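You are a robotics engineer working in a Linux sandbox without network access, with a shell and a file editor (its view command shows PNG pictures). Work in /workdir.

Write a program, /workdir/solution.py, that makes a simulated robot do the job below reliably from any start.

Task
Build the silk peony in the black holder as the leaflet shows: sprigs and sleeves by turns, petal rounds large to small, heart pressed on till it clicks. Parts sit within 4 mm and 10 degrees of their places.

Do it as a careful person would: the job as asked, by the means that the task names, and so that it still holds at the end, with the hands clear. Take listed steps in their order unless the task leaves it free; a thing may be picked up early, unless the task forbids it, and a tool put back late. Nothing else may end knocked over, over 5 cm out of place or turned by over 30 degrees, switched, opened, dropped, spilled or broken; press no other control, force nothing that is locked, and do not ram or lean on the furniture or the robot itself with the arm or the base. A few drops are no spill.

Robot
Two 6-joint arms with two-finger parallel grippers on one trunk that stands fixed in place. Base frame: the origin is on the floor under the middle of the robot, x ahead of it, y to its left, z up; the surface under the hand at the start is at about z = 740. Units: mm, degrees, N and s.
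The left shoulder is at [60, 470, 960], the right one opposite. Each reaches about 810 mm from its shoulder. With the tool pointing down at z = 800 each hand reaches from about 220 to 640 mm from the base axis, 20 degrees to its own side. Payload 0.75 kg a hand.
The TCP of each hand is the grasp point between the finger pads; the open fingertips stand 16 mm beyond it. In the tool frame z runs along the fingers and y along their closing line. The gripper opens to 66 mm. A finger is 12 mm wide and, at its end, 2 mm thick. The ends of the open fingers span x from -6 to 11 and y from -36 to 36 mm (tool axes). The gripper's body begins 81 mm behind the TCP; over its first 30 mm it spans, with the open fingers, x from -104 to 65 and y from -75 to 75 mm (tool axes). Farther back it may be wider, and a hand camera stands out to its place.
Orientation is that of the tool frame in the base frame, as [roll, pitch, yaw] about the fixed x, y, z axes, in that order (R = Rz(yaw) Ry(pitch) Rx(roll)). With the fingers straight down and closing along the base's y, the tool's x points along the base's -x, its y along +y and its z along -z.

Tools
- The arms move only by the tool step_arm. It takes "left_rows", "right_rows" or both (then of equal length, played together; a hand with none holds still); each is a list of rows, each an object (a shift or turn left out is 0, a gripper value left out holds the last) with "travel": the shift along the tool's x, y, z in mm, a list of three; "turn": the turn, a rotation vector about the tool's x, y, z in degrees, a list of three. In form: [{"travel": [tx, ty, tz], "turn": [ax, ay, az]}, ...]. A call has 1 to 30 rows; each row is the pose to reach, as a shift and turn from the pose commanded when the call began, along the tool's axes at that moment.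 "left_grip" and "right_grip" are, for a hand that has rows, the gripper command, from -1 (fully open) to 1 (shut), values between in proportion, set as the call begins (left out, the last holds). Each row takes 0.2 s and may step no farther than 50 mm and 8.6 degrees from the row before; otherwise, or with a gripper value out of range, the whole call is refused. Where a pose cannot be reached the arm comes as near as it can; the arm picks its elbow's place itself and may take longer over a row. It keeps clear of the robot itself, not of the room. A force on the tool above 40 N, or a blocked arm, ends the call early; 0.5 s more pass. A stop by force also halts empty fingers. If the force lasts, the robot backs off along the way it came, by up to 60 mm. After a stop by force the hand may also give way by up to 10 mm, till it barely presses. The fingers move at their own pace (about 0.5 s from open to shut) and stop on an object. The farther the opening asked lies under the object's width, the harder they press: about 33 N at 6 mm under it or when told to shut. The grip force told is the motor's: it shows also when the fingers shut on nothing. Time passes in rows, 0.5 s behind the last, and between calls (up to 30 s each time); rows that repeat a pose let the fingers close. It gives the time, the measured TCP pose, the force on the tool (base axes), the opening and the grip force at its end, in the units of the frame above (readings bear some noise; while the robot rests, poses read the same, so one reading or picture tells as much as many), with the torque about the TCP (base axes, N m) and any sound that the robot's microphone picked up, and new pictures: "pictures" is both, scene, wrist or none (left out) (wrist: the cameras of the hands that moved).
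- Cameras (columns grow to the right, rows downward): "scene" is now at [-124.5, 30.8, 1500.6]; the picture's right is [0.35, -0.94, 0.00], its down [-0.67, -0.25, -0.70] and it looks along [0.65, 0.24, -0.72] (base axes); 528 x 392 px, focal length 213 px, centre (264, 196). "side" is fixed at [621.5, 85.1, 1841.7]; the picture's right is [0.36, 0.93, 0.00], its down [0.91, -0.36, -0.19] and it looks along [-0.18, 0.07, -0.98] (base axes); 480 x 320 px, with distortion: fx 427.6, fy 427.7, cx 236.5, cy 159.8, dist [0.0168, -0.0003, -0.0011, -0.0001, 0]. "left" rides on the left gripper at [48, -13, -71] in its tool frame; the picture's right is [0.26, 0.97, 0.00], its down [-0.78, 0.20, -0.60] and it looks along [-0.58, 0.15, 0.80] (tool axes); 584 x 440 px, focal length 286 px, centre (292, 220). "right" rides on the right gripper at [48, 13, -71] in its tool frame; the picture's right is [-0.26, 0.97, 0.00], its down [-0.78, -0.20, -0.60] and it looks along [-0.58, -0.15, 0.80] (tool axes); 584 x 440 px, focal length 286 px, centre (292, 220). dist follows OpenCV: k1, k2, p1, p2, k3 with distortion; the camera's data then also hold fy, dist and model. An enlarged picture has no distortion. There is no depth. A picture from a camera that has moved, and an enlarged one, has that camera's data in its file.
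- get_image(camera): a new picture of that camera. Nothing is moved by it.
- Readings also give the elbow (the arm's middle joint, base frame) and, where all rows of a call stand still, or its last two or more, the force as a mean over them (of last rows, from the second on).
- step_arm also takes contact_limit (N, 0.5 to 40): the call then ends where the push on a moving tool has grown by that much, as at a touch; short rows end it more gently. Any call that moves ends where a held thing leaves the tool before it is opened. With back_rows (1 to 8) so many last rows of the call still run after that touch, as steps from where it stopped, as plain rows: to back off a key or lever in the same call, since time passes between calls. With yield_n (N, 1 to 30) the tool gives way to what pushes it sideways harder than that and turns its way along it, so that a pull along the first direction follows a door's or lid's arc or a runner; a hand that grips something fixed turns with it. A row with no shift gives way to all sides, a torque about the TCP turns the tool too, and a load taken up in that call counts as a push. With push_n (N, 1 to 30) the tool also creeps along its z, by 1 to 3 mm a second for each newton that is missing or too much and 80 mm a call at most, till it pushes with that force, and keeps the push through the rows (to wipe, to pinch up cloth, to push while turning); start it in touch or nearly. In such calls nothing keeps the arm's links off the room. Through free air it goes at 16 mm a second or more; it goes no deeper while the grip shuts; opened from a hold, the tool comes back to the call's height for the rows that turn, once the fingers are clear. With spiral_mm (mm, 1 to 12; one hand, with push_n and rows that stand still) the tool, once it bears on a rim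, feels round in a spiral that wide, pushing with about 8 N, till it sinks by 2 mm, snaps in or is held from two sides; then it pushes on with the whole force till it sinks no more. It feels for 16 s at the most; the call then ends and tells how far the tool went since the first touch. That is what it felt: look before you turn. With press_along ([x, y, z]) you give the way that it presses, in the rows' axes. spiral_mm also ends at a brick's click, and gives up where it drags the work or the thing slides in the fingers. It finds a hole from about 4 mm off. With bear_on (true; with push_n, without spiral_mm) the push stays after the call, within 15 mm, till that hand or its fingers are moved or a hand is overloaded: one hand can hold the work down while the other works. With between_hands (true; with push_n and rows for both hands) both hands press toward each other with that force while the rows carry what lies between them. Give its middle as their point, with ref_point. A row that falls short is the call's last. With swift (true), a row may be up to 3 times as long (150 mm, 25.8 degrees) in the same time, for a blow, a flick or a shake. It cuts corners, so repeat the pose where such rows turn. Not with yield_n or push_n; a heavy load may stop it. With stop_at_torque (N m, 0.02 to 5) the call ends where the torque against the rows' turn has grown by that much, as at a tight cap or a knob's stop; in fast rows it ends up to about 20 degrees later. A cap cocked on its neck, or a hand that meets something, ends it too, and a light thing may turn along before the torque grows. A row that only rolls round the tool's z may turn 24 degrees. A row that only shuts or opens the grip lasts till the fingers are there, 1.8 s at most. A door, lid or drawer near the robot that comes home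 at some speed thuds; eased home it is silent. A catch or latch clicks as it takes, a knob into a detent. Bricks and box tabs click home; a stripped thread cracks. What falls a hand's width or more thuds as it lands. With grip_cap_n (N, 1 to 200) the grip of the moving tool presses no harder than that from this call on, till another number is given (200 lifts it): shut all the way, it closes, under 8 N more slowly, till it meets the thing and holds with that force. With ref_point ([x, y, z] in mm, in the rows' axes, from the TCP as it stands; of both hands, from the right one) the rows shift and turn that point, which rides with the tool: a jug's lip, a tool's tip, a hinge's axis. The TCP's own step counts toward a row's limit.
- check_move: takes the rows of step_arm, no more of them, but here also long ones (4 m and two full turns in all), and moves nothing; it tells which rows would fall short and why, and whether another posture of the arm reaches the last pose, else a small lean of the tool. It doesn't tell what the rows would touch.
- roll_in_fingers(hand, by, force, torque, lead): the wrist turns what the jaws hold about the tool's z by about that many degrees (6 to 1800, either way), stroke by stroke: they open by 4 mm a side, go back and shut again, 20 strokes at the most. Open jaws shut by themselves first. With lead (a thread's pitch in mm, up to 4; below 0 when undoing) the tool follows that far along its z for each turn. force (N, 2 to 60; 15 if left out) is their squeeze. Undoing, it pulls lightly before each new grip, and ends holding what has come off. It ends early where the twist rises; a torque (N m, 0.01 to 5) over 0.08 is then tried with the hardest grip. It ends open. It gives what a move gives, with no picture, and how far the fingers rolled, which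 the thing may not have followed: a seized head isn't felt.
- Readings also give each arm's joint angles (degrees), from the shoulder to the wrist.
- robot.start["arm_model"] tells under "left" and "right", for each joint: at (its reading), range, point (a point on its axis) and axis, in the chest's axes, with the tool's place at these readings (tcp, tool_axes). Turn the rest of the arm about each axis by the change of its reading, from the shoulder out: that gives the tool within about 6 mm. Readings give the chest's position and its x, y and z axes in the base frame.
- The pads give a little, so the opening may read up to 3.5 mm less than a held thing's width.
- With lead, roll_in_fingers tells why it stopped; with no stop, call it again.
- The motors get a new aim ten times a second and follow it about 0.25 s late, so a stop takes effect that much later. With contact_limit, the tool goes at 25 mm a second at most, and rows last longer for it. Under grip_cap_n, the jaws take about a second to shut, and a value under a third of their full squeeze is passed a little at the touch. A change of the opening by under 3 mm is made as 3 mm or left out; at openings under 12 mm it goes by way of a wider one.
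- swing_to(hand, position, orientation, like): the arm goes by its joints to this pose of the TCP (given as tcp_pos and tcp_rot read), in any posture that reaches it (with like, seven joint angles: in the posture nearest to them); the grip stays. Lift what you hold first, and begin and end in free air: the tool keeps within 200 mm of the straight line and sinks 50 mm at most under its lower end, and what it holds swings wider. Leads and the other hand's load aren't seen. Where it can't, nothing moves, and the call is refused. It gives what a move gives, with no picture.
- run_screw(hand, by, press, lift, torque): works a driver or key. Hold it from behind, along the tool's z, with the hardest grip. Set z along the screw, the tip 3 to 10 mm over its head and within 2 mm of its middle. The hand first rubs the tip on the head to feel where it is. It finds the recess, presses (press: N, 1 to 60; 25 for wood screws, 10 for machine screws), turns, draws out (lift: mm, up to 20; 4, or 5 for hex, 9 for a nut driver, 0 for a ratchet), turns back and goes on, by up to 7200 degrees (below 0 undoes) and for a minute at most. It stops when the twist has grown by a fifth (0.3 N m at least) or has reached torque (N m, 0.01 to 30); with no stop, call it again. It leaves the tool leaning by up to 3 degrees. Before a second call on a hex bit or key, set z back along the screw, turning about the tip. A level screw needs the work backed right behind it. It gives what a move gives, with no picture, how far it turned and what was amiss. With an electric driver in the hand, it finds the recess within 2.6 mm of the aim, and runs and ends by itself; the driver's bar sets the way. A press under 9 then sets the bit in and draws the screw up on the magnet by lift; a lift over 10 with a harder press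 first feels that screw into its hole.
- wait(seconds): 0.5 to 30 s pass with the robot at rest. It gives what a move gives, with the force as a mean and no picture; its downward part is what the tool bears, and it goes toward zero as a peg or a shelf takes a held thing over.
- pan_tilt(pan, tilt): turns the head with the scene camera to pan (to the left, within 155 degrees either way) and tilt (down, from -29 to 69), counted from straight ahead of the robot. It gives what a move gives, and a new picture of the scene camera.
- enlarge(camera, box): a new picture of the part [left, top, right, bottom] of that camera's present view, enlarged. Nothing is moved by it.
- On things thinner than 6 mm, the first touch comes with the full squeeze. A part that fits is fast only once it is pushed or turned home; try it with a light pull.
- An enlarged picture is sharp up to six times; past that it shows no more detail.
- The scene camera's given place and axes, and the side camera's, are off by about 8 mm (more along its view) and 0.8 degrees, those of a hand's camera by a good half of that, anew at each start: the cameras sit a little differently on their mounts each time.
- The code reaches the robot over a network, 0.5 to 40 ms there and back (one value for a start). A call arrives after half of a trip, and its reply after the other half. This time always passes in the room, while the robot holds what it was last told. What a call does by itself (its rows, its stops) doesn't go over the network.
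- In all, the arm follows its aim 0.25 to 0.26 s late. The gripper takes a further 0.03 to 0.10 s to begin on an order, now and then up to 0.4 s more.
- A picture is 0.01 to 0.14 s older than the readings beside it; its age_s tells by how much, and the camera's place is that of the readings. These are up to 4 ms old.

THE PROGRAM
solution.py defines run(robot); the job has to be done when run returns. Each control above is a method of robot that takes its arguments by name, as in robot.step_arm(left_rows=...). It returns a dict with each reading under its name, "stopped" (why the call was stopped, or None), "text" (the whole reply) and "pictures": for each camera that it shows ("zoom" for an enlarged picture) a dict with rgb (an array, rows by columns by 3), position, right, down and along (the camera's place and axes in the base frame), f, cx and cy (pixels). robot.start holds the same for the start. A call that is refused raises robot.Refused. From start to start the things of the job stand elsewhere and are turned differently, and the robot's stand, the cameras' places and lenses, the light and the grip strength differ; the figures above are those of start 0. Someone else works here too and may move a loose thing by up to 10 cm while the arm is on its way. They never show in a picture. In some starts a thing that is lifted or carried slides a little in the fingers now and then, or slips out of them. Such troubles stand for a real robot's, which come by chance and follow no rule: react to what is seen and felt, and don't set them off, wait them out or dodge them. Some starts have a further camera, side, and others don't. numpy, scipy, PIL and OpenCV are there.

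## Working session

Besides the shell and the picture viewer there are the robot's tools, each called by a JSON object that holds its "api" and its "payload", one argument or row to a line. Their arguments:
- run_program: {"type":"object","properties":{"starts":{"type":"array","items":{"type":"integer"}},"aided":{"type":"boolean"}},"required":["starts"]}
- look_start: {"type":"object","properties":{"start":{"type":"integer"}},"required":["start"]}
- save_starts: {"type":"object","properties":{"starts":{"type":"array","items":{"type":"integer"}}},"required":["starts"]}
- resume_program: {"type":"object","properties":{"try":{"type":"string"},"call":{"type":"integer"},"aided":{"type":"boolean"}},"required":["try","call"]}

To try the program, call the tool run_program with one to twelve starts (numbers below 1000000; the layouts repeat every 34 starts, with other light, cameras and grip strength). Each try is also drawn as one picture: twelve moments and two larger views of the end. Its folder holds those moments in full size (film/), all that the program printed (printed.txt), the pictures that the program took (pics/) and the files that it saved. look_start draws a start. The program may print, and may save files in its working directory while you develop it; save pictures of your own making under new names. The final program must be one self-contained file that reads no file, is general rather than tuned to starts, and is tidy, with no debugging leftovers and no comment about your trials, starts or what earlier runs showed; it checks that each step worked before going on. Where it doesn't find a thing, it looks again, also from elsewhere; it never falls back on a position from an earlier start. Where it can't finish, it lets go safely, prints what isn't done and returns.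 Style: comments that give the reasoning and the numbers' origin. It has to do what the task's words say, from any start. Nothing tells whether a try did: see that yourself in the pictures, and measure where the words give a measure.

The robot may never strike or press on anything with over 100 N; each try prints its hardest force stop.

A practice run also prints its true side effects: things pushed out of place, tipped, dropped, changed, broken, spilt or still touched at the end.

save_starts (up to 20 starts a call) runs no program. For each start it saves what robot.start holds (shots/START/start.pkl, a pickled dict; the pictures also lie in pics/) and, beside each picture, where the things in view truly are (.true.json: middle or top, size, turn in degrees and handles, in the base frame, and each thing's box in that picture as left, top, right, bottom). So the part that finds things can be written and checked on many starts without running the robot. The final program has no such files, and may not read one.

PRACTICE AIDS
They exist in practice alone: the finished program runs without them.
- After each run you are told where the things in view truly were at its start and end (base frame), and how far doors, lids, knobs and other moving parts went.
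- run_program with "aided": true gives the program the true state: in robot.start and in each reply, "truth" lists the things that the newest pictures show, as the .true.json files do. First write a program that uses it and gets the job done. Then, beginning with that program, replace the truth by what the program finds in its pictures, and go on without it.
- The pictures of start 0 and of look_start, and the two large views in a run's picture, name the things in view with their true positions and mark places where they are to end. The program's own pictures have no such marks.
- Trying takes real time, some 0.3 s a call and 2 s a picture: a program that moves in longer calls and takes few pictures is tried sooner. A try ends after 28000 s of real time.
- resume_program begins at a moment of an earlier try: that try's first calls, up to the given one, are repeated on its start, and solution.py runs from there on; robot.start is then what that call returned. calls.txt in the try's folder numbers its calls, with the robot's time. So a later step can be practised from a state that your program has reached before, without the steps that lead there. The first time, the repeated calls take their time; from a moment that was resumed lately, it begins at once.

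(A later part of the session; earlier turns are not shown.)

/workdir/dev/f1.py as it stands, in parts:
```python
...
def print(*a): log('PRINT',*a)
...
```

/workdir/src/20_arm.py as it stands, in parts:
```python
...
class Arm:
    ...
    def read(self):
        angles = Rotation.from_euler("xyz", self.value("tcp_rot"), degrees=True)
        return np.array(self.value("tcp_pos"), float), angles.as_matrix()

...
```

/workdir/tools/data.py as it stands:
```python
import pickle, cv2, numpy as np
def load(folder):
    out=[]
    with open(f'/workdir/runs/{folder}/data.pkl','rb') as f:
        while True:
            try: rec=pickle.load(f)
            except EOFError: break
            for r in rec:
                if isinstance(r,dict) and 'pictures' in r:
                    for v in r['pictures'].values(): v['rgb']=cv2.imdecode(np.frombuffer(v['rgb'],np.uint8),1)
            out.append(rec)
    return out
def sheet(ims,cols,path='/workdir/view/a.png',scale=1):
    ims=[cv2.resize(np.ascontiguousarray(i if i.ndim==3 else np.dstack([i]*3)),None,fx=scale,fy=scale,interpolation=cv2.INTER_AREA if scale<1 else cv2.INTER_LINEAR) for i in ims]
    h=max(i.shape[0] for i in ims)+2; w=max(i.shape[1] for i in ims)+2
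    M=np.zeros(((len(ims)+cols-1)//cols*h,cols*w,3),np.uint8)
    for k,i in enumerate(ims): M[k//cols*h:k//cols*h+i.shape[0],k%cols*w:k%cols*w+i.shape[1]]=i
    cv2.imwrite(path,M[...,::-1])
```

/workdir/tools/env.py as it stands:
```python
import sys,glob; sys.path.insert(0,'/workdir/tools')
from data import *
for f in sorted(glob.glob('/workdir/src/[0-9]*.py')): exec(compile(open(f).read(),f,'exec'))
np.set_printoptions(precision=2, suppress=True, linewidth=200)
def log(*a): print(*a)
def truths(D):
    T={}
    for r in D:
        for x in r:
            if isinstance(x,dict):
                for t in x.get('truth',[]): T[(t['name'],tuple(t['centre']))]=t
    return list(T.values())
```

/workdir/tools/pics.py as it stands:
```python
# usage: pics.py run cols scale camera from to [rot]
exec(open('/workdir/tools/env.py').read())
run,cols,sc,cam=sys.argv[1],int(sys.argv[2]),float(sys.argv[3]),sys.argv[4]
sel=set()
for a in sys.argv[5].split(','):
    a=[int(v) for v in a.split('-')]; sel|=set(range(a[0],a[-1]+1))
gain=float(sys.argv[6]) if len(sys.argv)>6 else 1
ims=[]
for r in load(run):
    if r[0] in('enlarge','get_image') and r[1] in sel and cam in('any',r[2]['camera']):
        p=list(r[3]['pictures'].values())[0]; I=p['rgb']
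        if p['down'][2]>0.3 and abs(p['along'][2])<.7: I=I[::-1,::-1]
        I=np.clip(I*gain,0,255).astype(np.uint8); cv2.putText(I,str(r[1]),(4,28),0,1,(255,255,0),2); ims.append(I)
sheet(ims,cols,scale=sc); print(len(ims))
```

View /workdir/view/a.png

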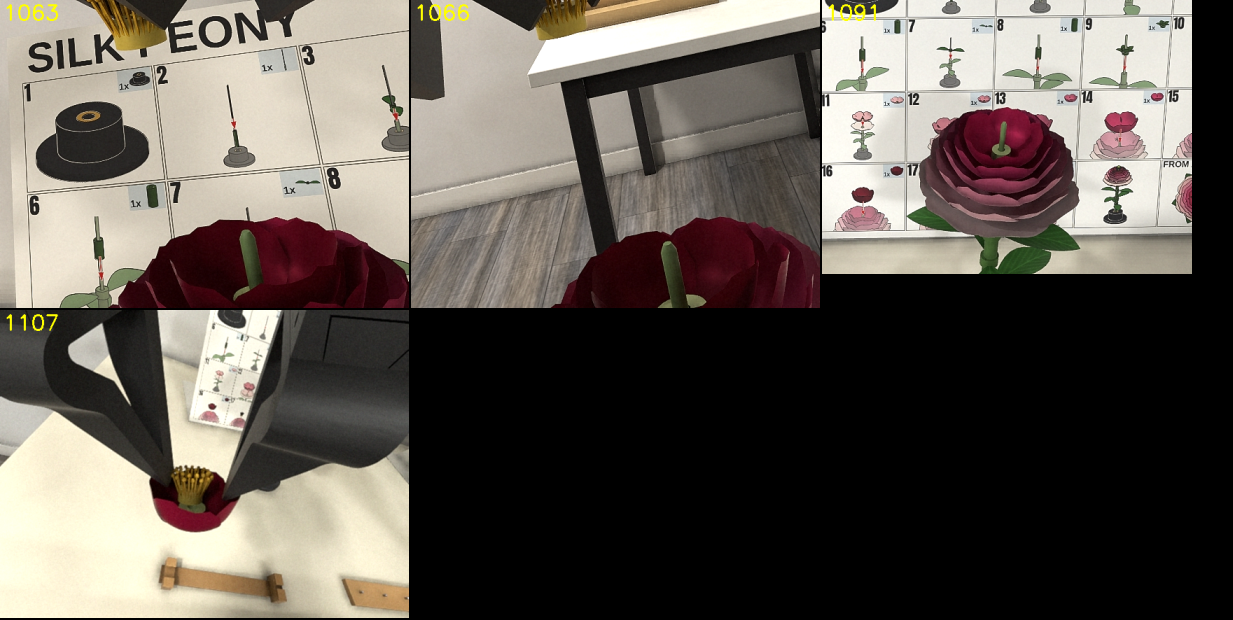

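```bash
cd /workdir; for r in 130 111 122 103; do echo == $r; awk '/outline heart/{f=1} f' runs/051_start$r/log.txt | grep -E "outline|gripped|sight|above|led|eased|HEARD|TROUBLE|press" | awk '/press/{p=$0; next} {if(p)print p; p=""; print}' | cut -c1-170; done
```

```text
== 130
1089 1548s outline heart [ 322.68 -171.55  753.68] [ 0.02 -0.01  1.  ] 0.15002933058045018
1098 1557s gripped heart 14.6 -82.69839574776151 37 [-0.61  0.   -0.8 ] [12.81 -0.   23.76]
1109 1575s sight heart mouth [-7.55  3.62  0.72] 0.04 end [-1.42  0.16  0.32] 0.28
1117 1584s above 2 [ 0.08  0.24 -1.48]
1120 1586s led 6.256370664264997 [-0.23  0.49  5.32]
1148 1606s press [-0.35  0.45 11.92] [16.2, -10.6, 35.5] -53
1174 1624s eased [-0.85 -0.7  -0.4 ] [-0.85 -0.7  -0.54] -0.00553393524283935
1175 1624s TROUBLE the heart did not click
1205 1659s outline heart [416.    40.06 754.07] [-0.02  0.03  1.  ] 0.1297913101075331
1213 1667s gripped heart 14.7 -65.32635540613956 34 [-0.56  0.   -0.83] [12.67 -0.   22.81]
1224 1687s sight heart mouth [ 8.03 -4.07  1.13] 0.12 end [-1.5  -0.53  0.77] 0.26
1232 1696s above 2 [-0.37 -0.17  0.97]
1233 1697s led 5.252463486734445 [-0.23 -0.02  5.28]
1261 1717s press [-0.84 -0.06 11.08] [17.2, -10.9, 32.8] -49
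1287 1734s eased [-0.24  0.32 -2.83] [-0.24  0.32 -4.6 ] -0.024272260273972612
1288 1734s TROUBLE the heart did not click
1318 1768s outline heart [416.47  38.47 753.5 ] [-0. -0.  1.] 0.13425911287433834
1325 1775s gripped heart 14.7 -80.32635540613956 34 [-0.56 -0.   -0.83] [11.68 -0.   25.28]
1336 1793s sight heart mouth [0.36 0.19 0.89] 0.05 end [-1.32  0.35  0.88] 0.24
1343 1802s above 1 [ 0.12 -0.38  1.99]
1345 1804s led 6.727840530782556 [-1.04  0.27  5.47]
1372 1823s press [-0.96  0.76 11.93] [15.7, -10.0, 33.2] -48
1397 1840s eased [-0.8   0.41 -1.32] [-0.8   0.41 -2.46] -0.021497509339975074
1398 1840s TROUBLE the heart did not click
1427 1873s outline heart [415.45  40.09 753.58] [ 0.01 -0.03  1.  ] 0.1394029107477777
1435 1881s gripped heart 14.7 -65.32635540613956 34 [-0.56 -0.   -0.83] [13.39 -0.   24.39]
1446 1899s sight heart mouth [0.13 0.1  0.89] 0.07 end [-0.6   0.13  1.04] 0.1
1452 1907s above 0 [-0.15  0.18  7.02]
1453 1908s led 6.9549200676591685 [-1.24  0.79  7.18]
1480 1928s press [-1.04  0.36 12.19] [14.8, -10.2, 33.1] -47
1505 1944s eased [-0.08  0.17 -0.11] [-0.08  0.17 -2.1 ] -0.013064290161892922
1506 1944s TROUBLE the heart did not click
1536 1978s outline heart [422.26  23.42 746.6 ] [ 0.29 -0.93  0.23] 0.1087743307733572
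1541 1984s outline heart [421.77  22.43 743.53] [ 0.28 -0.93  0.22] 0.127096011729469
1550 1993s gripped heart 14.8 -73.11110744107894 0 [-0.98  0.   -0.21] [14.93  0.   15.18]
1561 2011s sight heart mouth [-0.83 -0.63  0.98] 0.08 end [-4.16  4.31 -0.41] 0.34
1568 2018s above 1 [ 0.2  -0.29 -2.72]
1573 2021s led 4.953589561148657 [-0.11 -0.52  5.87]
1594 2036s press [-0.57  0.07  7.07] [2.8, -2.2, 23.2] -45
1595 2037s HEARD ['heard: snap']
1595 2037s press [-0.43 -0.02  7.97] [2.5, -2.6, 24.9] -47
1626 2058s eased [-0.8  -0.17  0.05] [-0.8  -0.17 -2.48] 0.09082736612702363
== 111
1323 1782s outline heart [444.06 -55.57 752.69] [ 0.02 -0.04  1.  ] 0.1418408383136965
1340 1798s gripped heart 14.8 -53.912950252492564 24 [-0.41 -0.   -0.91] [ 5.79 -0.   22.32]
1351 1817s sight heart mouth [-0.47 -0.41  0.92] 0.49 end [-0.12 -0.9   0.12] 0.25
1360 1826s above 3 [ 0.08 -0.37 -2.47]
1364 1829s led 1.2641358100688596 [-0.23 -0.59  5.05]
1388 1847s press [-0.93 -0.02  7.91] [13.1, -7.5, 34.5] -38
1409 1861s eased [-0.15  0.4   0.84] [-0.15  0.4  -0.76] -0.0024478518057285403
1410 1861s TROUBLE the heart did not click
1441 1897s outline heart [433.19  48.87 752.57] [-0.02 -0.    1.  ] 0.13550788112163356
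1449 1905s gripped heart 14.5 -63.32405076776048 24 [-0.4  -0.   -0.92] [10.34 -0.   25.1 ]
1461 1923s sight heart mouth [ 0.96 -0.32  1.14] 0.54 end [ 0.46 -2.1   0.2 ] 0.08
1470 1932s above 3 [ 0.2  -0.24 -2.84]
1474 1935s led 5.647671141641901 [0.97 0.44 6.36]
1486 1944s press [0.29 0.45 7.42] [12.5, -7.9, 15.9] -3
1487 1944s HEARD ['heard: snap']
1487 1944s press [0.36 0.58 8.29] [12.2, -6.3, 16.8] -5
1495 1949s eased [-0.1  -0.08  0.24] [-0.1  -0.08 -2.31] 0.04126323163138235
== 122
1054 1522s outline heart [ 267.48 -246.31  752.11] [ 0.   -0.01  1.  ] 0.16834068581626582
1062 1530s gripped heart 14.5 91.9549611072984 18 [-0.31  0.   -0.95] [ 7.91  0.   25.17]
1079 1556s outline heart [328.54  15.48 753.35] [ 0.01 -0.01  1.  ] 0.1473828526736788
1086 1563s gripped heart 14.6 -44.78272604261568 24 [-0.4   0.   -0.92] [10.82 -0.   25.37]
1097 1580s sight heart mouth [0.22 0.18 0.52] 0.01 end [-0.01 -1.11  0.27] 0.02
1103 1587s above 0 [ 0.19 -0.2  -1.98]
1106 1589s led 6.0812675346705305 [ 0.32 -0.53  5.42]
1136 1611s press [-0.04  0.53 12.01] [11.0, -11.6, 34.3] -55
1158 1626s eased [-0.39  0.11 -2.21] [-0.39  0.11 -2.42] 0.014325186799501871
1159 1626s TROUBLE the heart did not click
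1190 1661s outline heart [327.18  30.6  753.39] [ 0. -0.  1.] 0.13214122302209874
1197 1669s gripped heart 14.6 -43.76707064514468 24 [-0.41 -0.   -0.91] [10.48  0.   25.51]
1208 1686s sight heart mouth [0.27 0.25 0.25] 0.01 end [ 0.09 -0.6   0.65] 0.27
1224 1699s above 10 [ 0.3   0.17 -1.9 ]
1227 1702s led 6.085087006352291 [0.27 0.71 4.08]
1247 1716s press [-0.99  1.21  7.72] [8.1, -9.0, 23.7] -22
1248 1717s HEARD ['heard: snap']
1248 1717s press [0.08 0.26 8.6 ] [7.8, -7.5, 23.8] -24
1262 1726s eased [-0.07  0.13  0.92] [-0.07  0.13 -1.13] 0.025607098381071003
== 103
1104 1565s outline heart [ 524.16 -290.92  754.21] [-0.02 -0.    1.  ] 0.127363425976405
1113 1574s gripped heart 14.6 21.0311232468433 18 [-0.31 -0.   -0.95] [ 7.54 -0.   25.32]
1129 1601s outline heart [426.09  -2.48 753.71] [-0.02  0.01  1.  ] 0.1395531921704512
1137 1609s gripped heart 14.6 -22.419701815545608 18 [-0.3  -0.   -0.95] [ 7.33 -0.   25.88]
1149 1631s sight heart mouth [-0.04 -0.05  0.69] 0.33 end [ 0.06 -2.29  0.21] 0.24
1159 1640s above 4 [ 0.29 -0.19 -2.17]
1164 1643s led 5.185216158060298 [-0.52  0.75  6.71]
1180 1655s press [-0.5  -0.59  8.06] [8.4, -6.4, 21.0] -27
1181 1656s HEARD ['heard: snap']
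1181 1656s press [-0.26 -0.59  8.96] [9.4, -5.4, 22.6] -28
1193 1663s eased [ 0.38 -0.32  2.09] [ 0.38 -0.32 -0.52] 0.022509339975093412
```

```bash
cd /workdir; python3 tools/pics.py 051_start130 4 0.55 right 1100-1109,1149-1149,1174-1175,1215-1224,1262-1262,1287-1288,1327-1336,1373-1373,1397-1398,1437-1446,1481-1481,1505-1506,1552-1561,1596-1596,1626-1627 1.3; grep -E "press|enter" runs/051_start130/log.txt | awk '$1>=1232 && $1<=1261' | cut -c1-90
```

```text
24
1233 1697s enter [-0.23 -0.02  5.28] [9.1, -5.7, 5.0]
1234 1697s press [-0.79  0.54  7.06] [14.1, -9.2, 8.8] 14
1235 1698s press [-0.55  0.37  7.14] [16.3, -11.0, 11.3] 11
1236 1699s press [ 0.04 -0.19  7.02] [15.5, -10.2, 11.9] 9
1237 1699s press [ 0.13 -0.14  7.  ] [15.7, -9.7, 12.7] 6
1238 1700s press [-0.04  0.    7.08] [15.6, -10.5, 13.0] 4
1239 1701s press [-0.11  0.14  7.06] [15.4, -9.6, 14.4] 1
1240 1702s press [-0.43  0.29  7.13] [15.0, -9.2, 14.6] -1
1241 1702s press [-0.34  0.24  7.11] [14.0, -9.4, 15.1] -4
1242 1703s press [-0.85  0.59  7.18] [14.7, -9.8, 16.2] -6
1243 1704s press [0.18 0.01 7.27] [13.9, -9.9, 16.2] -8
1244 1704s press [ 0.37 -0.04  7.24] [13.6, -9.2, 16.2] -11
1245 1705s press [-0.    0.19  7.23] [9.2, -5.8, 16.3] -13
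1246 1706s press [-0.22  0.35  7.39] [12.8, -8.3, 18.7] -16
1247 1707s press [-0.34  0.47  7.48] [11.6, -8.4, 20.7] -18
1248 1707s press [-0.46  0.52  7.45] [12.5, -8.8, 20.5] -21
1249 1708s press [-0.63  0.65  7.53] [11.4, -7.0, 21.2] -23
1250 1709s press [-0.14  0.29  7.59] [12.3, -7.8, 21.8] -25
1251 1710s press [-0.56  0.65  7.66] [11.7, -8.7, 23.9] -28
1252 1710s press [0.01 0.15 8.35] [12.0, -8.2, 24.0] -30
1253 1711s press [ 0.4  -0.38 10.65] [11.5, -9.2, 23.4] -30
1254 1712s press [-0.17 -0.04 10.72] [9.1, -6.6, 23.2] -32
1255 1712s press [-0.74  0.4  10.99] [12.0, -8.5, 25.5] -34
1256 1713s press [-0.65  0.25 10.95] [13.6, -10.1, 28.7] -37
1257 1714s press [-0.97  0.39 11.01] [14.3, -9.6, 29.2] -39
1258 1715s press [-0.82  0.15 11.07] [15.3, -9.8, 30.6] -42
1259 1715s press [-1.31  0.36 11.05] [14.7, -9.9, 31.2] -44
1260 1716s press [-0.52 -0.31 11.02] [14.3, -10.7, 31.5] -47
1261 1717s press [-0.84 -0.06 11.08] [17.2, -10.9, 32.8] -49
```

View /workdir/view/a.png

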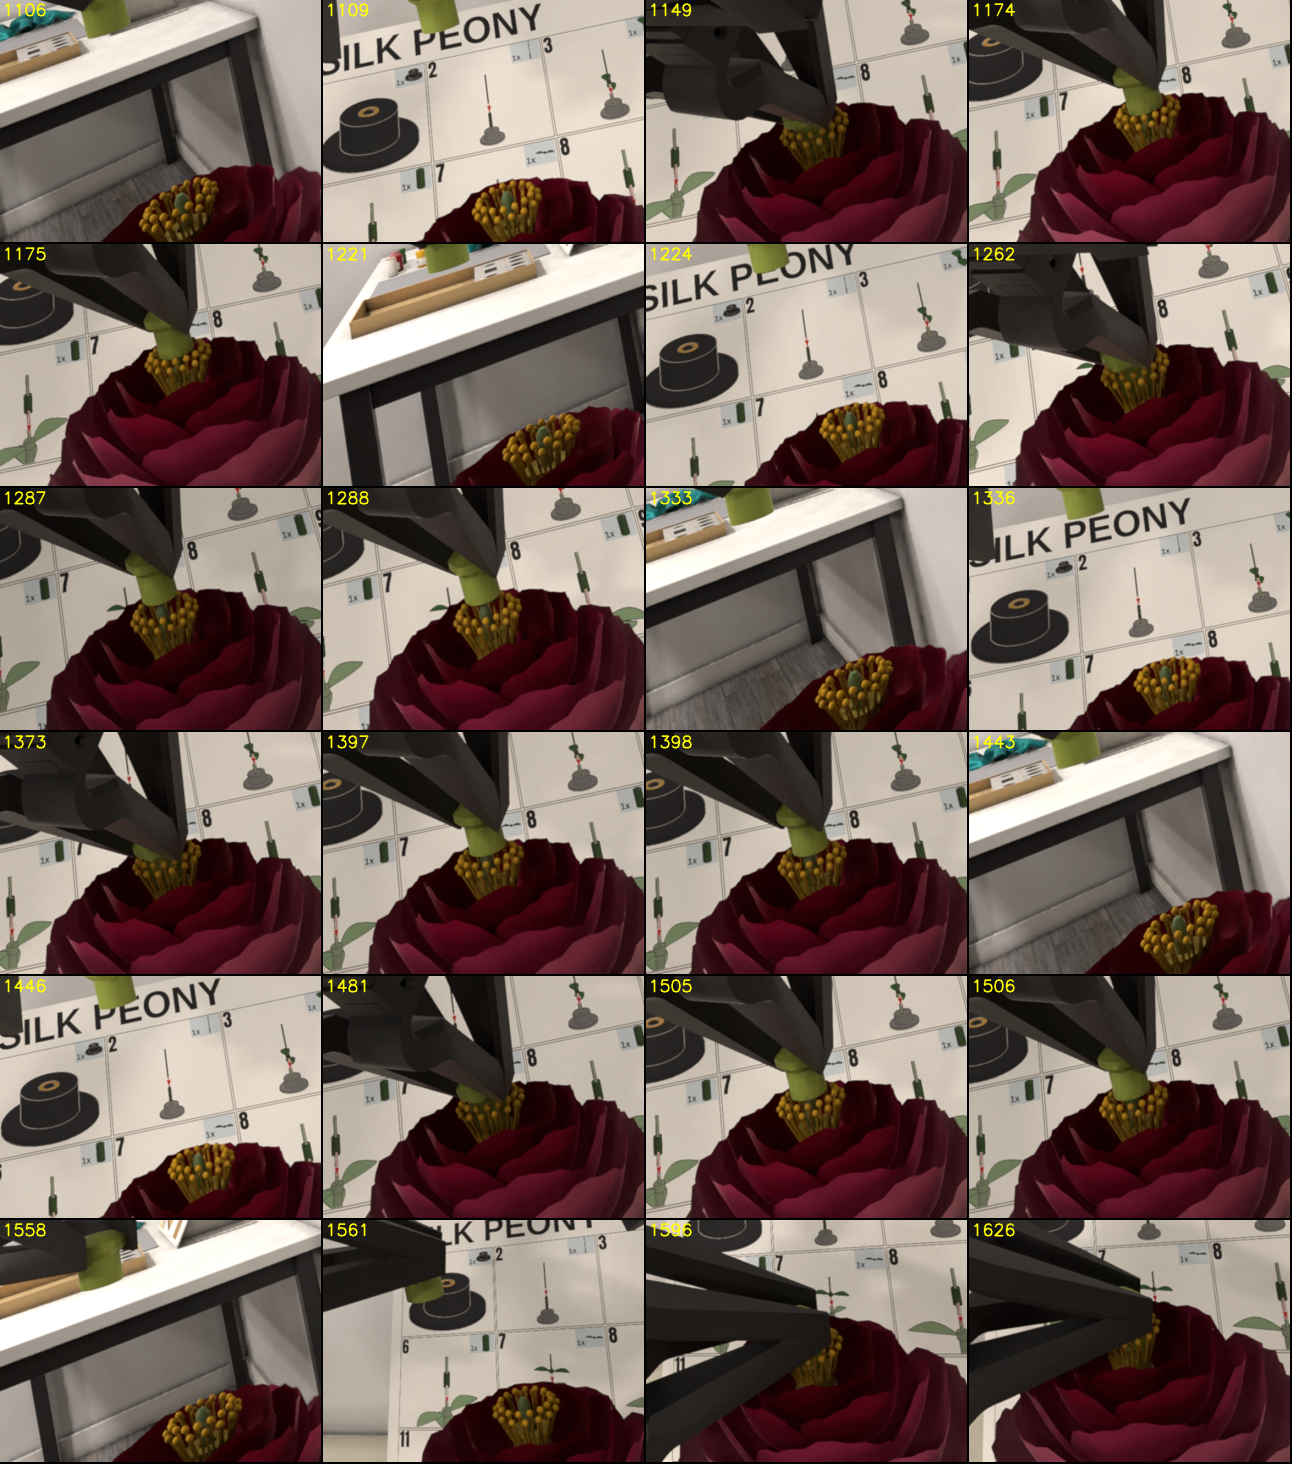

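```bash
cd /workdir; cat > tools/presses.py <<'E'
import glob,re,sys,numpy as np
for f in sorted(sum((glob.glob(f'/workdir/runs/{a}*/log.txt') for a in sys.argv[1:]),[])):
    cur=None
    for l in open(f):
        if 'gripped heart' in l: p=l.split(); g=(p[4],round(float(p[5])),p[6],re.findall(r'\[(.*?)\]',l)[1].split()); cur=[];base=[];snap=None
        if cur is None: continue
        v=[np.array(x.split(','  if ',' in x else None),float) for x in re.findall(r'\[([-\d\., ]+)\]',l)]
        if ' enter ' in l: base.append(v[1][2])
        if ' press ' in l: cur.append((v[0][2],v[1][2]))
        if 'snap' in l: snap=len(cur)
        if ' eased ' in l:
            c=np.array(cur); j=[k for k in range(3,len(c)) if c[k,0]-c[k-1,0]>0.6 and c[k,1]>13]
            print(f.split('/')[3],g,'base',np.round(np.median(base),1) if base else None,'CLICK' if snap is not None else 'no','F',c[-1,1],'depth',c[-1,0],'jumps',[(float(c[k-1,1]),float(c[k-1,0]),float(c[k,0])) for k in j][:3]); cur=None
E
python3 tools/presses.py 04 05; grep -h "gripped heart" -A0 runs/051*/log.txt | wc -l; python3 - <<'E'
exec(open('/workdir/tools/env.py').read())
import pickle
for r in sorted(glob.glob('/workdir/runs/051*')):
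    g=[]
    with open(r+'/data.pkl','rb') as f:
        for _ in range(500):
            rec=pickle.load(f)
            if rec[0]=='step_arm': g.append(rec[3]['left_grip_force'])
    print(r[-8:],max(g),end='; ')
E
```

```text
049_start11 ('14.8', -62, '30', ['11.15', '-0.', '25.52']) base 3.6 CLICK F 34.8 depth 11.01 jumps [(25.1, 8.8, 10.07)]
050_start68 ('14.6', -58, '18', ['8.19', '0.', '24.51']) base 4.0 CLICK F 18.5 depth 8.51 jumps [(17.2, 7.81, 8.51)]
050_start70 ('14.4', -66, '43', ['15.12', '-0.', '22.54']) base 5.7 CLICK F 20.0 depth 8.3 jumps [(19.8, 7.23, 8.3)]
050_start90 ('14.7', -68, '37', ['10.28', '0.', '21.05']) base 5.0 no F 34.6 depth 8.96 jumps []
050_start90 ('14.6', -20, '34', ['11.89', '0.', '24.43']) base 5.0 CLICK F 14.9 depth 8.07 jumps [(14.2, 7.39, 8.07)]
051_start103 ('14.6', -22, '18', ['7.33', '-0.', '25.88']) base 4.3 CLICK F 22.6 depth 8.96 jumps [(21.0, 8.06, 8.96)]
051_start105 ('14.4', -59, '18', ['7.94', '-0.', '25.3']) base 4.8 CLICK F 23.2 depth 9.35 jumps [(23.0, 7.87, 9.35)]
051_start106 ('14.6', 1, '34', ['11.52', '0.', '24.55']) base 4.7 CLICK F 20.2 depth 8.44 jumps [(20.4, 7.74, 8.44)]
051_start110 ('14.7', 90, '18', ['6.64', '-0.', '24.44']) base 4.0 CLICK F 18.8 depth 7.72 jumps []
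051_start111 ('14.8', -54, '24', ['5.79', '-0.', '22.32']) base 4.2 no F 34.5 depth 7.91 jumps []
051_start111 ('14.5', -63, '24', ['10.34', '-0.', '25.1']) base 3.4 CLICK F 16.8 depth 8.29 jumps [(15.9, 7.42, 8.29)]
051_start116 ('14.8', -44, '34', ['12.88', '-0.', '24.17']) base 4.3 CLICK F 15.2 depth 7.71 jumps [(13.9, 7.04, 7.71)]
051_start122 ('14.6', -45, '24', ['10.82', '-0.', '25.37']) base 4.0 no F 34.3 depth 12.01 jumps [(22.6, 8.0, 10.11), (25.6, 10.21, 11.59)]
051_start122 ('14.6', -44, '24', ['10.48', '0.', '25.51']) base 2.5 CLICK F 23.8 depth 8.6 jumps [(23.7, 7.72, 8.6)]
051_start127 ('14.5', -30, '30', ['10.88', '-0.', '23.99']) base 3.4 CLICK F 21.7 depth 8.17 jumps []
051_start130 ('14.6', -83, '37', ['12.81', '-0.', '23.76']) base 4.9 no F 35.5 depth 11.92 jumps [(23.9, 7.74, 9.74), (24.0, 9.74, 11.61)]
051_start130 ('14.7', -65, '34', ['12.67', '-0.', '22.81']) base 5.0 no F 32.8 depth 11.08 jumps [(23.9, 7.66, 8.35), (24.0, 8.35, 10.65)]
051_start130 ('14.7', -80, '34', ['11.68', '-0.', '25.28']) base 4.2 no F 33.2 depth 11.93 jumps [(23.9, 7.96, 11.6)]
051_start130 ('14.7', -65, '34', ['13.39', '-0.', '24.39']) base 9.9 no F 33.1 depth 12.19 jumps [(24.1, 7.76, 11.67)]
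051_start130 ('14.8', -73, '0', ['14.93', '0.', '15.18']) base 4.7 CLICK F 24.9 depth 7.97 jumps [(23.2, 7.07, 7.97)]
051_start133 ('14.3', -71, '37', ['12.05', '-0.', '24.16']) base 7.9 CLICK F 21.8 depth 8.22 jumps [(20.5, 7.36, 8.22)]
45
start103 33.9; start105 31.8; start106 33.7; start110 33.9; start111 25.6; start116 24.0; start122 34.2; start127 33.9; start130 25.8; start133 30.9; 
```

```bash
cd /workdir; python3 tools/steps.py 051_start130 left 1248 1290 | cut -c1-150 | awk 'NR<12 || NR%3==0';  python3 tools/steps.py 051_start122 left 1120 1134 | cut -c1-150; cat tools/steps.py; python3 tools/pics.py 051_start130 2 1.1 right 1262-1262,1481-1481 1.5; cp view/a.png view/b.png;  python3 tools/pics.py 051_start106 2 1.1 right 1360-1362 1.5; python3 - <<'E'
import cv2,numpy as np
a,b=cv2.imread('/workdir/view/b.png'),cv2.imread('/workdir/view/a.png'); w=max(a.shape[1],b.shape[1]); f=lambda x:np.pad(x,((0,0),(0,w-x.shape[1]),(0,0)))
cv2.imwrite('/workdir/view/a.png',np.vstack([f(a)[:330],f(b)[:330]]))
E
```

```text
q [35.13 37.09 52.81 -1.3  53.45 -1.05]
1248 pad [597.53  96.73 988.75] d [ 0.06 -0.05  0.03] dq [-0.   -0.24  0.53  0.   -0.6   0.01] F [12.5 -8.8 20.5] w 14.7 
1249 pad [597.67  96.6  988.68] d [ 0.14 -0.13 -0.08] dq [ 0.   -0.12  0.3   0.   -0.39  0.01] F [11.4 -7.  21.2] w 14.7 
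1250 pad [597.12  96.95 988.61] d [-0.55  0.34 -0.07] dq [-0.02 -0.43  0.89  0.1  -0.77 -0.14] F [12.3 -7.8 21.8] w 14.7 
1251 pad [597.48  96.6  988.54] d [ 0.36 -0.35 -0.07] dq [ 0.   -0.11  0.33  0.   -0.52  0.02] F [11.7 -8.7 23.9] w 14.7 
1252 pad [596.9   97.08 987.85] d [-0.58  0.48 -0.69] dq [-0.01 -0.28  0.66  0.   -0.48  0.  ] F [12.  -8.2 24. ] w 14.8 
1253 pad [596.5   97.58 985.55] d [-0.4  0.5 -2.3] dq [-0.02 -0.15  0.69  0.01 -0.55 -0.01] F [11.5 -9.2 23.4] w 14.8 
1254 pad [597.04  97.25 985.48] d [ 0.54 -0.33 -0.08] dq [-0.01  0.01  0.08  0.01 -0.29 -0.  ] F [ 9.1 -6.6 23.2] w 14.8 
1255 pad [597.54  96.81 985.22] d [ 0.49 -0.44 -0.25] dq [ 0.04 -0.13  0.45 -0.16 -0.72  0.16] F [12.  -8.5 25.5] w 14.8 
1256 pad [597.39  96.96 985.26] d [-0.15  0.14  0.03] dq [-0.03 -0.28  0.61  0.11 -0.64 -0.16] F [ 13.6 -10.1  28.7] w 14.7 
1257 pad [597.65  96.81 985.19] d [ 0.26 -0.15 -0.06] dq [-0.01 -0.14  0.39  0.01 -0.55  0.  ] F [14.3 -9.6 29.2] w 14.7 
1258 pad [597.43  97.05 985.14] d [-0.22  0.24 -0.05] dq [-0.01 -0.37  0.83  0.01 -0.86  0.01] F [15.3 -9.8 30.6] w 14.7 
1261 pad [597.3   97.25 985.14] d [ 0.26 -0.24 -0.06] dq [ 0.   -0.12  0.35  0.   -0.53  0.02] F [ 17.2 -10.9  32.8] w 14.8 
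1265 pad [594.45  98.89 985.04] d [-1.39  0.79 -0.16] dq [ 0.05 -0.05 -0.11 -0.14  0.66  0.19] F [-6.6  6.  19.9] w 14.8 
1268 pad [596.58  97.21 985.18] d [ 0.15 -0.44 -0.13] dq [ 0.05  0.32 -0.67 -0.09  0.64 -0.  ] F [-12.1   8.8  13.9] w 14.7 
1271 pad [596.71  97.35 985.18] d [ 0.23 -0.06 -0.03] dq [-0.03  0.3  -0.65  0.1   0.64 -0.19] F [-10.8   7.1  10.8] w 14.7 
1274 pad [596.87  98.09 985.26] d [-0.1   0.74 -0.14] dq [-0.09  0.2  -0.5   0.19  0.69 -0.21] F [-11.9   7.3   6.2] w 14.7 
1277 pad [597.15  98.07 985.35] d [ 0.12 -0.04  0.06] dq [ 0.    0.4  -0.89 -0.    0.88 -0.03] F [-14.4   9.    2.6] w 14.7 
1280 pad [597.66  97.6  985.56] d [ 0.36 -0.27  0.08] dq [ 0.    0.34 -0.7  -0.    0.56 -0.01] F [-15.6  12.2  -0.9] w 14.7 
1283 pad [598.47  97.14 988.07] d [ 1.26 -0.87  2.28] dq [ 0.    0.77 -1.89  0.01  1.33 -0.04] F [-16.7  12.1  -5.3] w 14.7 
1286 pad [597.98  97.35 996.67] d [ 0.46 -0.15  5.83] dq [-0.02  0.   -1.01  0.03  0.7  -0.04] F [-17.9  13.1  -6.8] w 14.7 
q [44.34 26.85 66.4   0.89 60.13  0.22]
1120 pad [472.52  61.89 989.38] d [-1.45  0.54  0.02] dq [ 0.06 -0.54  0.97  0.03 -0.73 -0.06] F [ 9.4 -8.9 16. ] w 14.6 
1121 pad [472.85  61.55 989.4 ] d [ 0.34 -0.34  0.01] dq [ 0.   -0.04  0.13 -0.   -0.29 -0.  ] F [ 7.3 -6.7 15.8] w 14.6 
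1122 pad [473.84  60.78 989.02] d [ 0.98 -0.77 -0.37] dq [ 0.01 -0.01  0.21 -0.06 -0.61  0.11] F [ 7.6 -7.7 18. ] w 14.6 
1123 pad [473.69  61.22 988.94] d [-0.15  0.44 -0.08] dq [-0.04 -0.31  0.61  0.08 -0.6  -0.18] F [ 7.6 -8.5 20. ] w 14.6 
1124 pad [473.27  61.55 988.97] d [-0.42  0.33  0.03] dq [ 0.01 -0.4   0.78 -0.   -0.77 -0.  ] F [ 8.2 -7.8 19.2] w 14.6 
1125 pad [473.06  61.99 988.8 ] d [-0.2   0.45 -0.17] dq [ 0.03 -0.38  0.77 -0.13 -0.8   0.08] F [ 8.  -6.8 21.2] w 14.6 
1126 pad [473.62  61.54 988.72] d [ 0.56 -0.45 -0.08] dq [-0.01 -0.05  0.2   0.   -0.45 -0.01] F [ 8.3 -8.  22.6] w 14.6 
1127 pad [473.2   62.16 986.61] d [-0.42  0.62 -2.11] dq [-0.02 -0.05  0.45  0.01 -0.3  -0.03] F [ 7.1 -7.6 22.3] w 14.6 
1128 pad [473.4   62.16 986.55] d [ 0.2   0.01 -0.06] dq [-0.01 -0.31  0.68  0.01 -0.87 -0.03] F [ 7.6 -8.2 23.1] w 14.6 
1129 pad [473.84  61.73 986.56] d [ 0.44 -0.43  0.01] dq [ 0.02 -0.    0.07 -0.07 -0.27  0.14] F [ 8.5 -7.7 25.1] w 14.6 
1130 pad [473.6   62.08 986.49] d [-0.24  0.35 -0.08] dq [-0.01 -0.29  0.58  0.01 -0.59 -0.02] F [ 8.3 -8.1 25.6] w 14.6 
1131 pad [473.93  62.14 985.1 ] d [ 0.34  0.06 -1.38] dq [-0.03 -0.06  0.43  0.02 -0.57 -0.05] F [ 9.2 -8.5 25.2] w 14.6 
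1132 pad [474.19  61.99 984.93] d [ 0.26 -0.15 -0.18] dq [-0.01 -0.13  0.35  0.01 -0.52 -0.02] F [ 9.6 -9.  28.1] w 14.6 
1133 pad [473.63  62.55 984.84] d [-0.56  0.56 -0.08] dq [-0.   -0.29  0.56  0.   -0.46 -0.01] F [10.4 -9.6 29.6] w 14.6 
1134 pad [473.    62.07 984.77] d [-0.63 -0.48 -0.07] dq [ 0.07 -0.28  0.6   0.02 -0.72 -0.04] F [ 10.8 -10.5  30.7] w 14.6 
exec(open('/workdir/tools/env.py').read())
run,side,a,b=sys.argv[1],sys.argv[2],int(sys.argv[3]),int(sys.argv[4])
last=None
for r in load(run):
    if r[0]=='step_arm' and a-1<=r[1]<=b:
        R=r[3]; p=np.array(R[side+'_tcp_pos']); ax=Rotation.from_euler('xyz',R[side+'_tcp_rot'],degrees=True).as_matrix(); q=inverse(side,p,ax); pad=p+ax@PAD
        if last is not None: print(r[1],'pad',pad,'d',pad-last[0],'dq',q-last[1],'F',np.array(R[side+'_wrist_force']),'w',R[side+'_gripper_width'],R['stopped'] or '')
        else: print('q',q)
        last=pad,q
2
1
```

View /workdir/view/a.png

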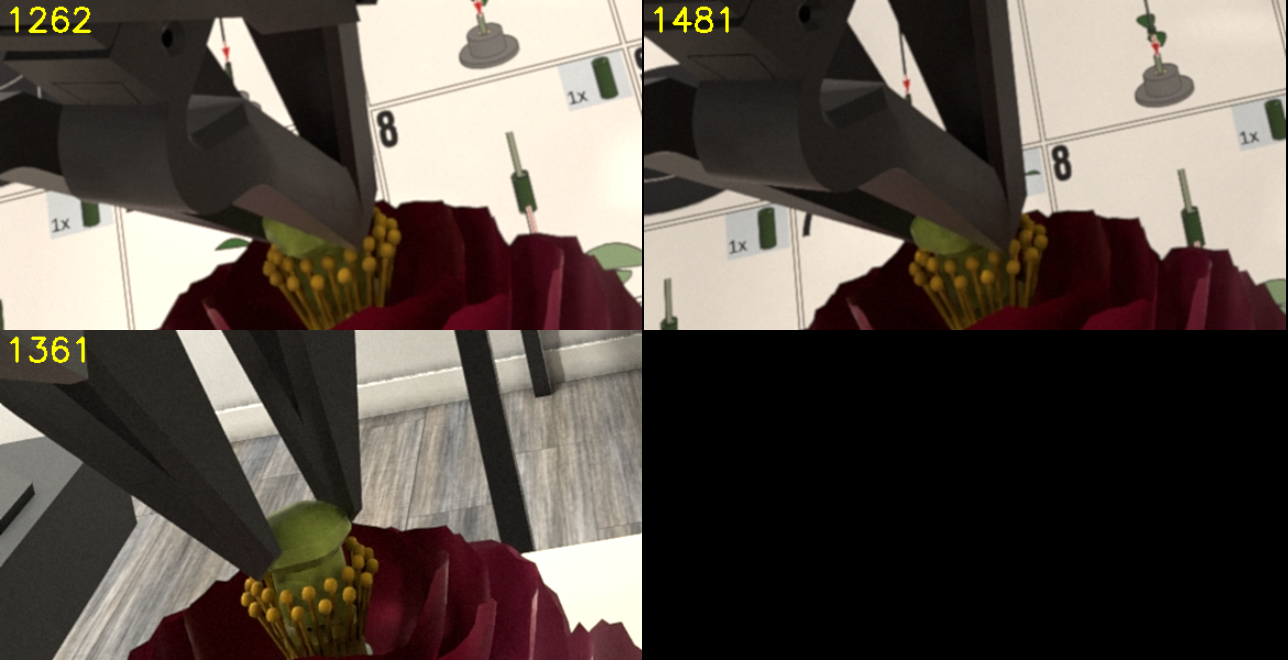

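```bash
cd /workdir; cat tools/resume.py dev/r.py dev/r1.py | cut -c1-220; grep -E "confirm \('stamen" runs/051_start130/log.txt runs/051_start111/log.txt runs/051_start122/log.txt | head
```

```text
# resume.py RUN DONE: writes dev/r.py, which takes up that run after DONE steps; prints the call
exec(open('/workdir/tools/env.py').read())
import base64,pickle,re,zlib
run,done=sys.argv[1],int(sys.argv[2]); D=load(run); L=open(f'/workdir/runs/{run}/log.txt').read()
S=[r for r in D if r[0]=='state']
if S: st=S[0][1]
else:
    m=re.search(r'calibrated \S+ \[.*?\] \[(.*?)\]',L,re.S); vals=np.array(m[1].split(),float)
    st=dict(errors=vals[:36].reshape(2,18),white={r[2]:r[5] for r in D if r[0]=='view'},start=D[0][1])
P=[r for r in D if r[0]=='portrait']
if done: 
    p=[r for r in P if abs(r[6]-SEATS[done-1])<.1][0]; call=p[1]
else: p=P[0]; call=int(re.search(r'(\d+) \d+s calibrated',L)[1])
start={k:v for k,v in st['start'].items() if k!='truth'}; start['pictures']={k:dict(v,rgb=np.zeros_like(v['rgb'])) for k,v in start['pictures'].items()}
st=dict(st,start=start,scene=p[2],swhite=p[3],tip=p[4],ring=p[5],done=done)
open('/workdir/dev/r.py','w').write('import base64,zlib\nST=pickle.loads(zlib.decompress(base64.b64decode(%r)))\n'%base64.b64encode(zlib.compress(pickle.dumps(st)))+'''
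def resumed(robot):
    robot.start=ST['start']; dump('state',ST)
    B=Florist(robot); B.link.move('wait',seconds=0.5)
    B.scene,B.white,B.tip,B.ring,B.done=ST['scene'],ST['swhite'],ST['tip'],ST['ring'],ST['done']
    for arm,e in zip(B.arms,ST['errors']): arm.errors=e; arm.white=ST['white'][arm.side]; arm.settle()
    B.survey(B.scene_views())
    return B
''')
print(run,'call',call)
import base64,zlib
ST=pickle.loads(zlib.decompress(base64.b64decode(b'eJzt1n+QnGV9APC7yx1JIPIjUqUUaKoWTyHn5XdCy+yaAzbkmowEUSuJx+Vu73bD5fayt0cSIG0QQ5J2FSgv5ZdQmSAU62BBsUGxe4BQUXCgOAWLZUIIEgwYFMkMVKTvu++7d5cfhOl0RuvM5/PH3vs8z/f59X2fZ/fWN169+

def resumed(robot):
    robot.start=ST['start']; dump('state',ST)
    B=Florist(robot); B.link.move('wait',seconds=0.5)
    B.scene,B.white,B.tip,B.ring,B.done=ST['scene'],ST['swhite'],ST['tip'],ST['ring'],ST['done']
    for arm,e in zip(B.arms,ST['errors']): arm.errors=e; arm.white=ST['white'][arm.side]; arm.settle()
    B.survey(B.scene_views())
    return B
def main(robot):
    B=resumed(robot)
    while B.done<len(STEPS): B.attempt(B.step)
    log('DONE')
def run(robot): guarded(main,robot)
runs/051_start130/log.txt:1084 1539s confirm ('stamen', 0) 19.5
runs/051_start130/log.txt:1182 1636s confirm ('stamen', 0) 13.5
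runs/051_start130/log.txt:1295 1746s confirm ('stamen', 0) 18.0
runs/051_start130/log.txt:1405 1852s confirm ('stamen', 0) 18.0
runs/051_start130/log.txt:1513 1956s confirm ('stamen', 0) 18.5
runs/051_start111/log.txt:1318 1771s confirm ('stamen', 0) 18.5
runs/051_start111/log.txt:1417 1873s confirm ('stamen', 0) 17.0
runs/051_start122/log.txt:1049 1512s confirm ('stamen', 0) 18.5
runs/051_start122/log.txt:1166 1638s confirm ('stamen', 0) 18.0
```

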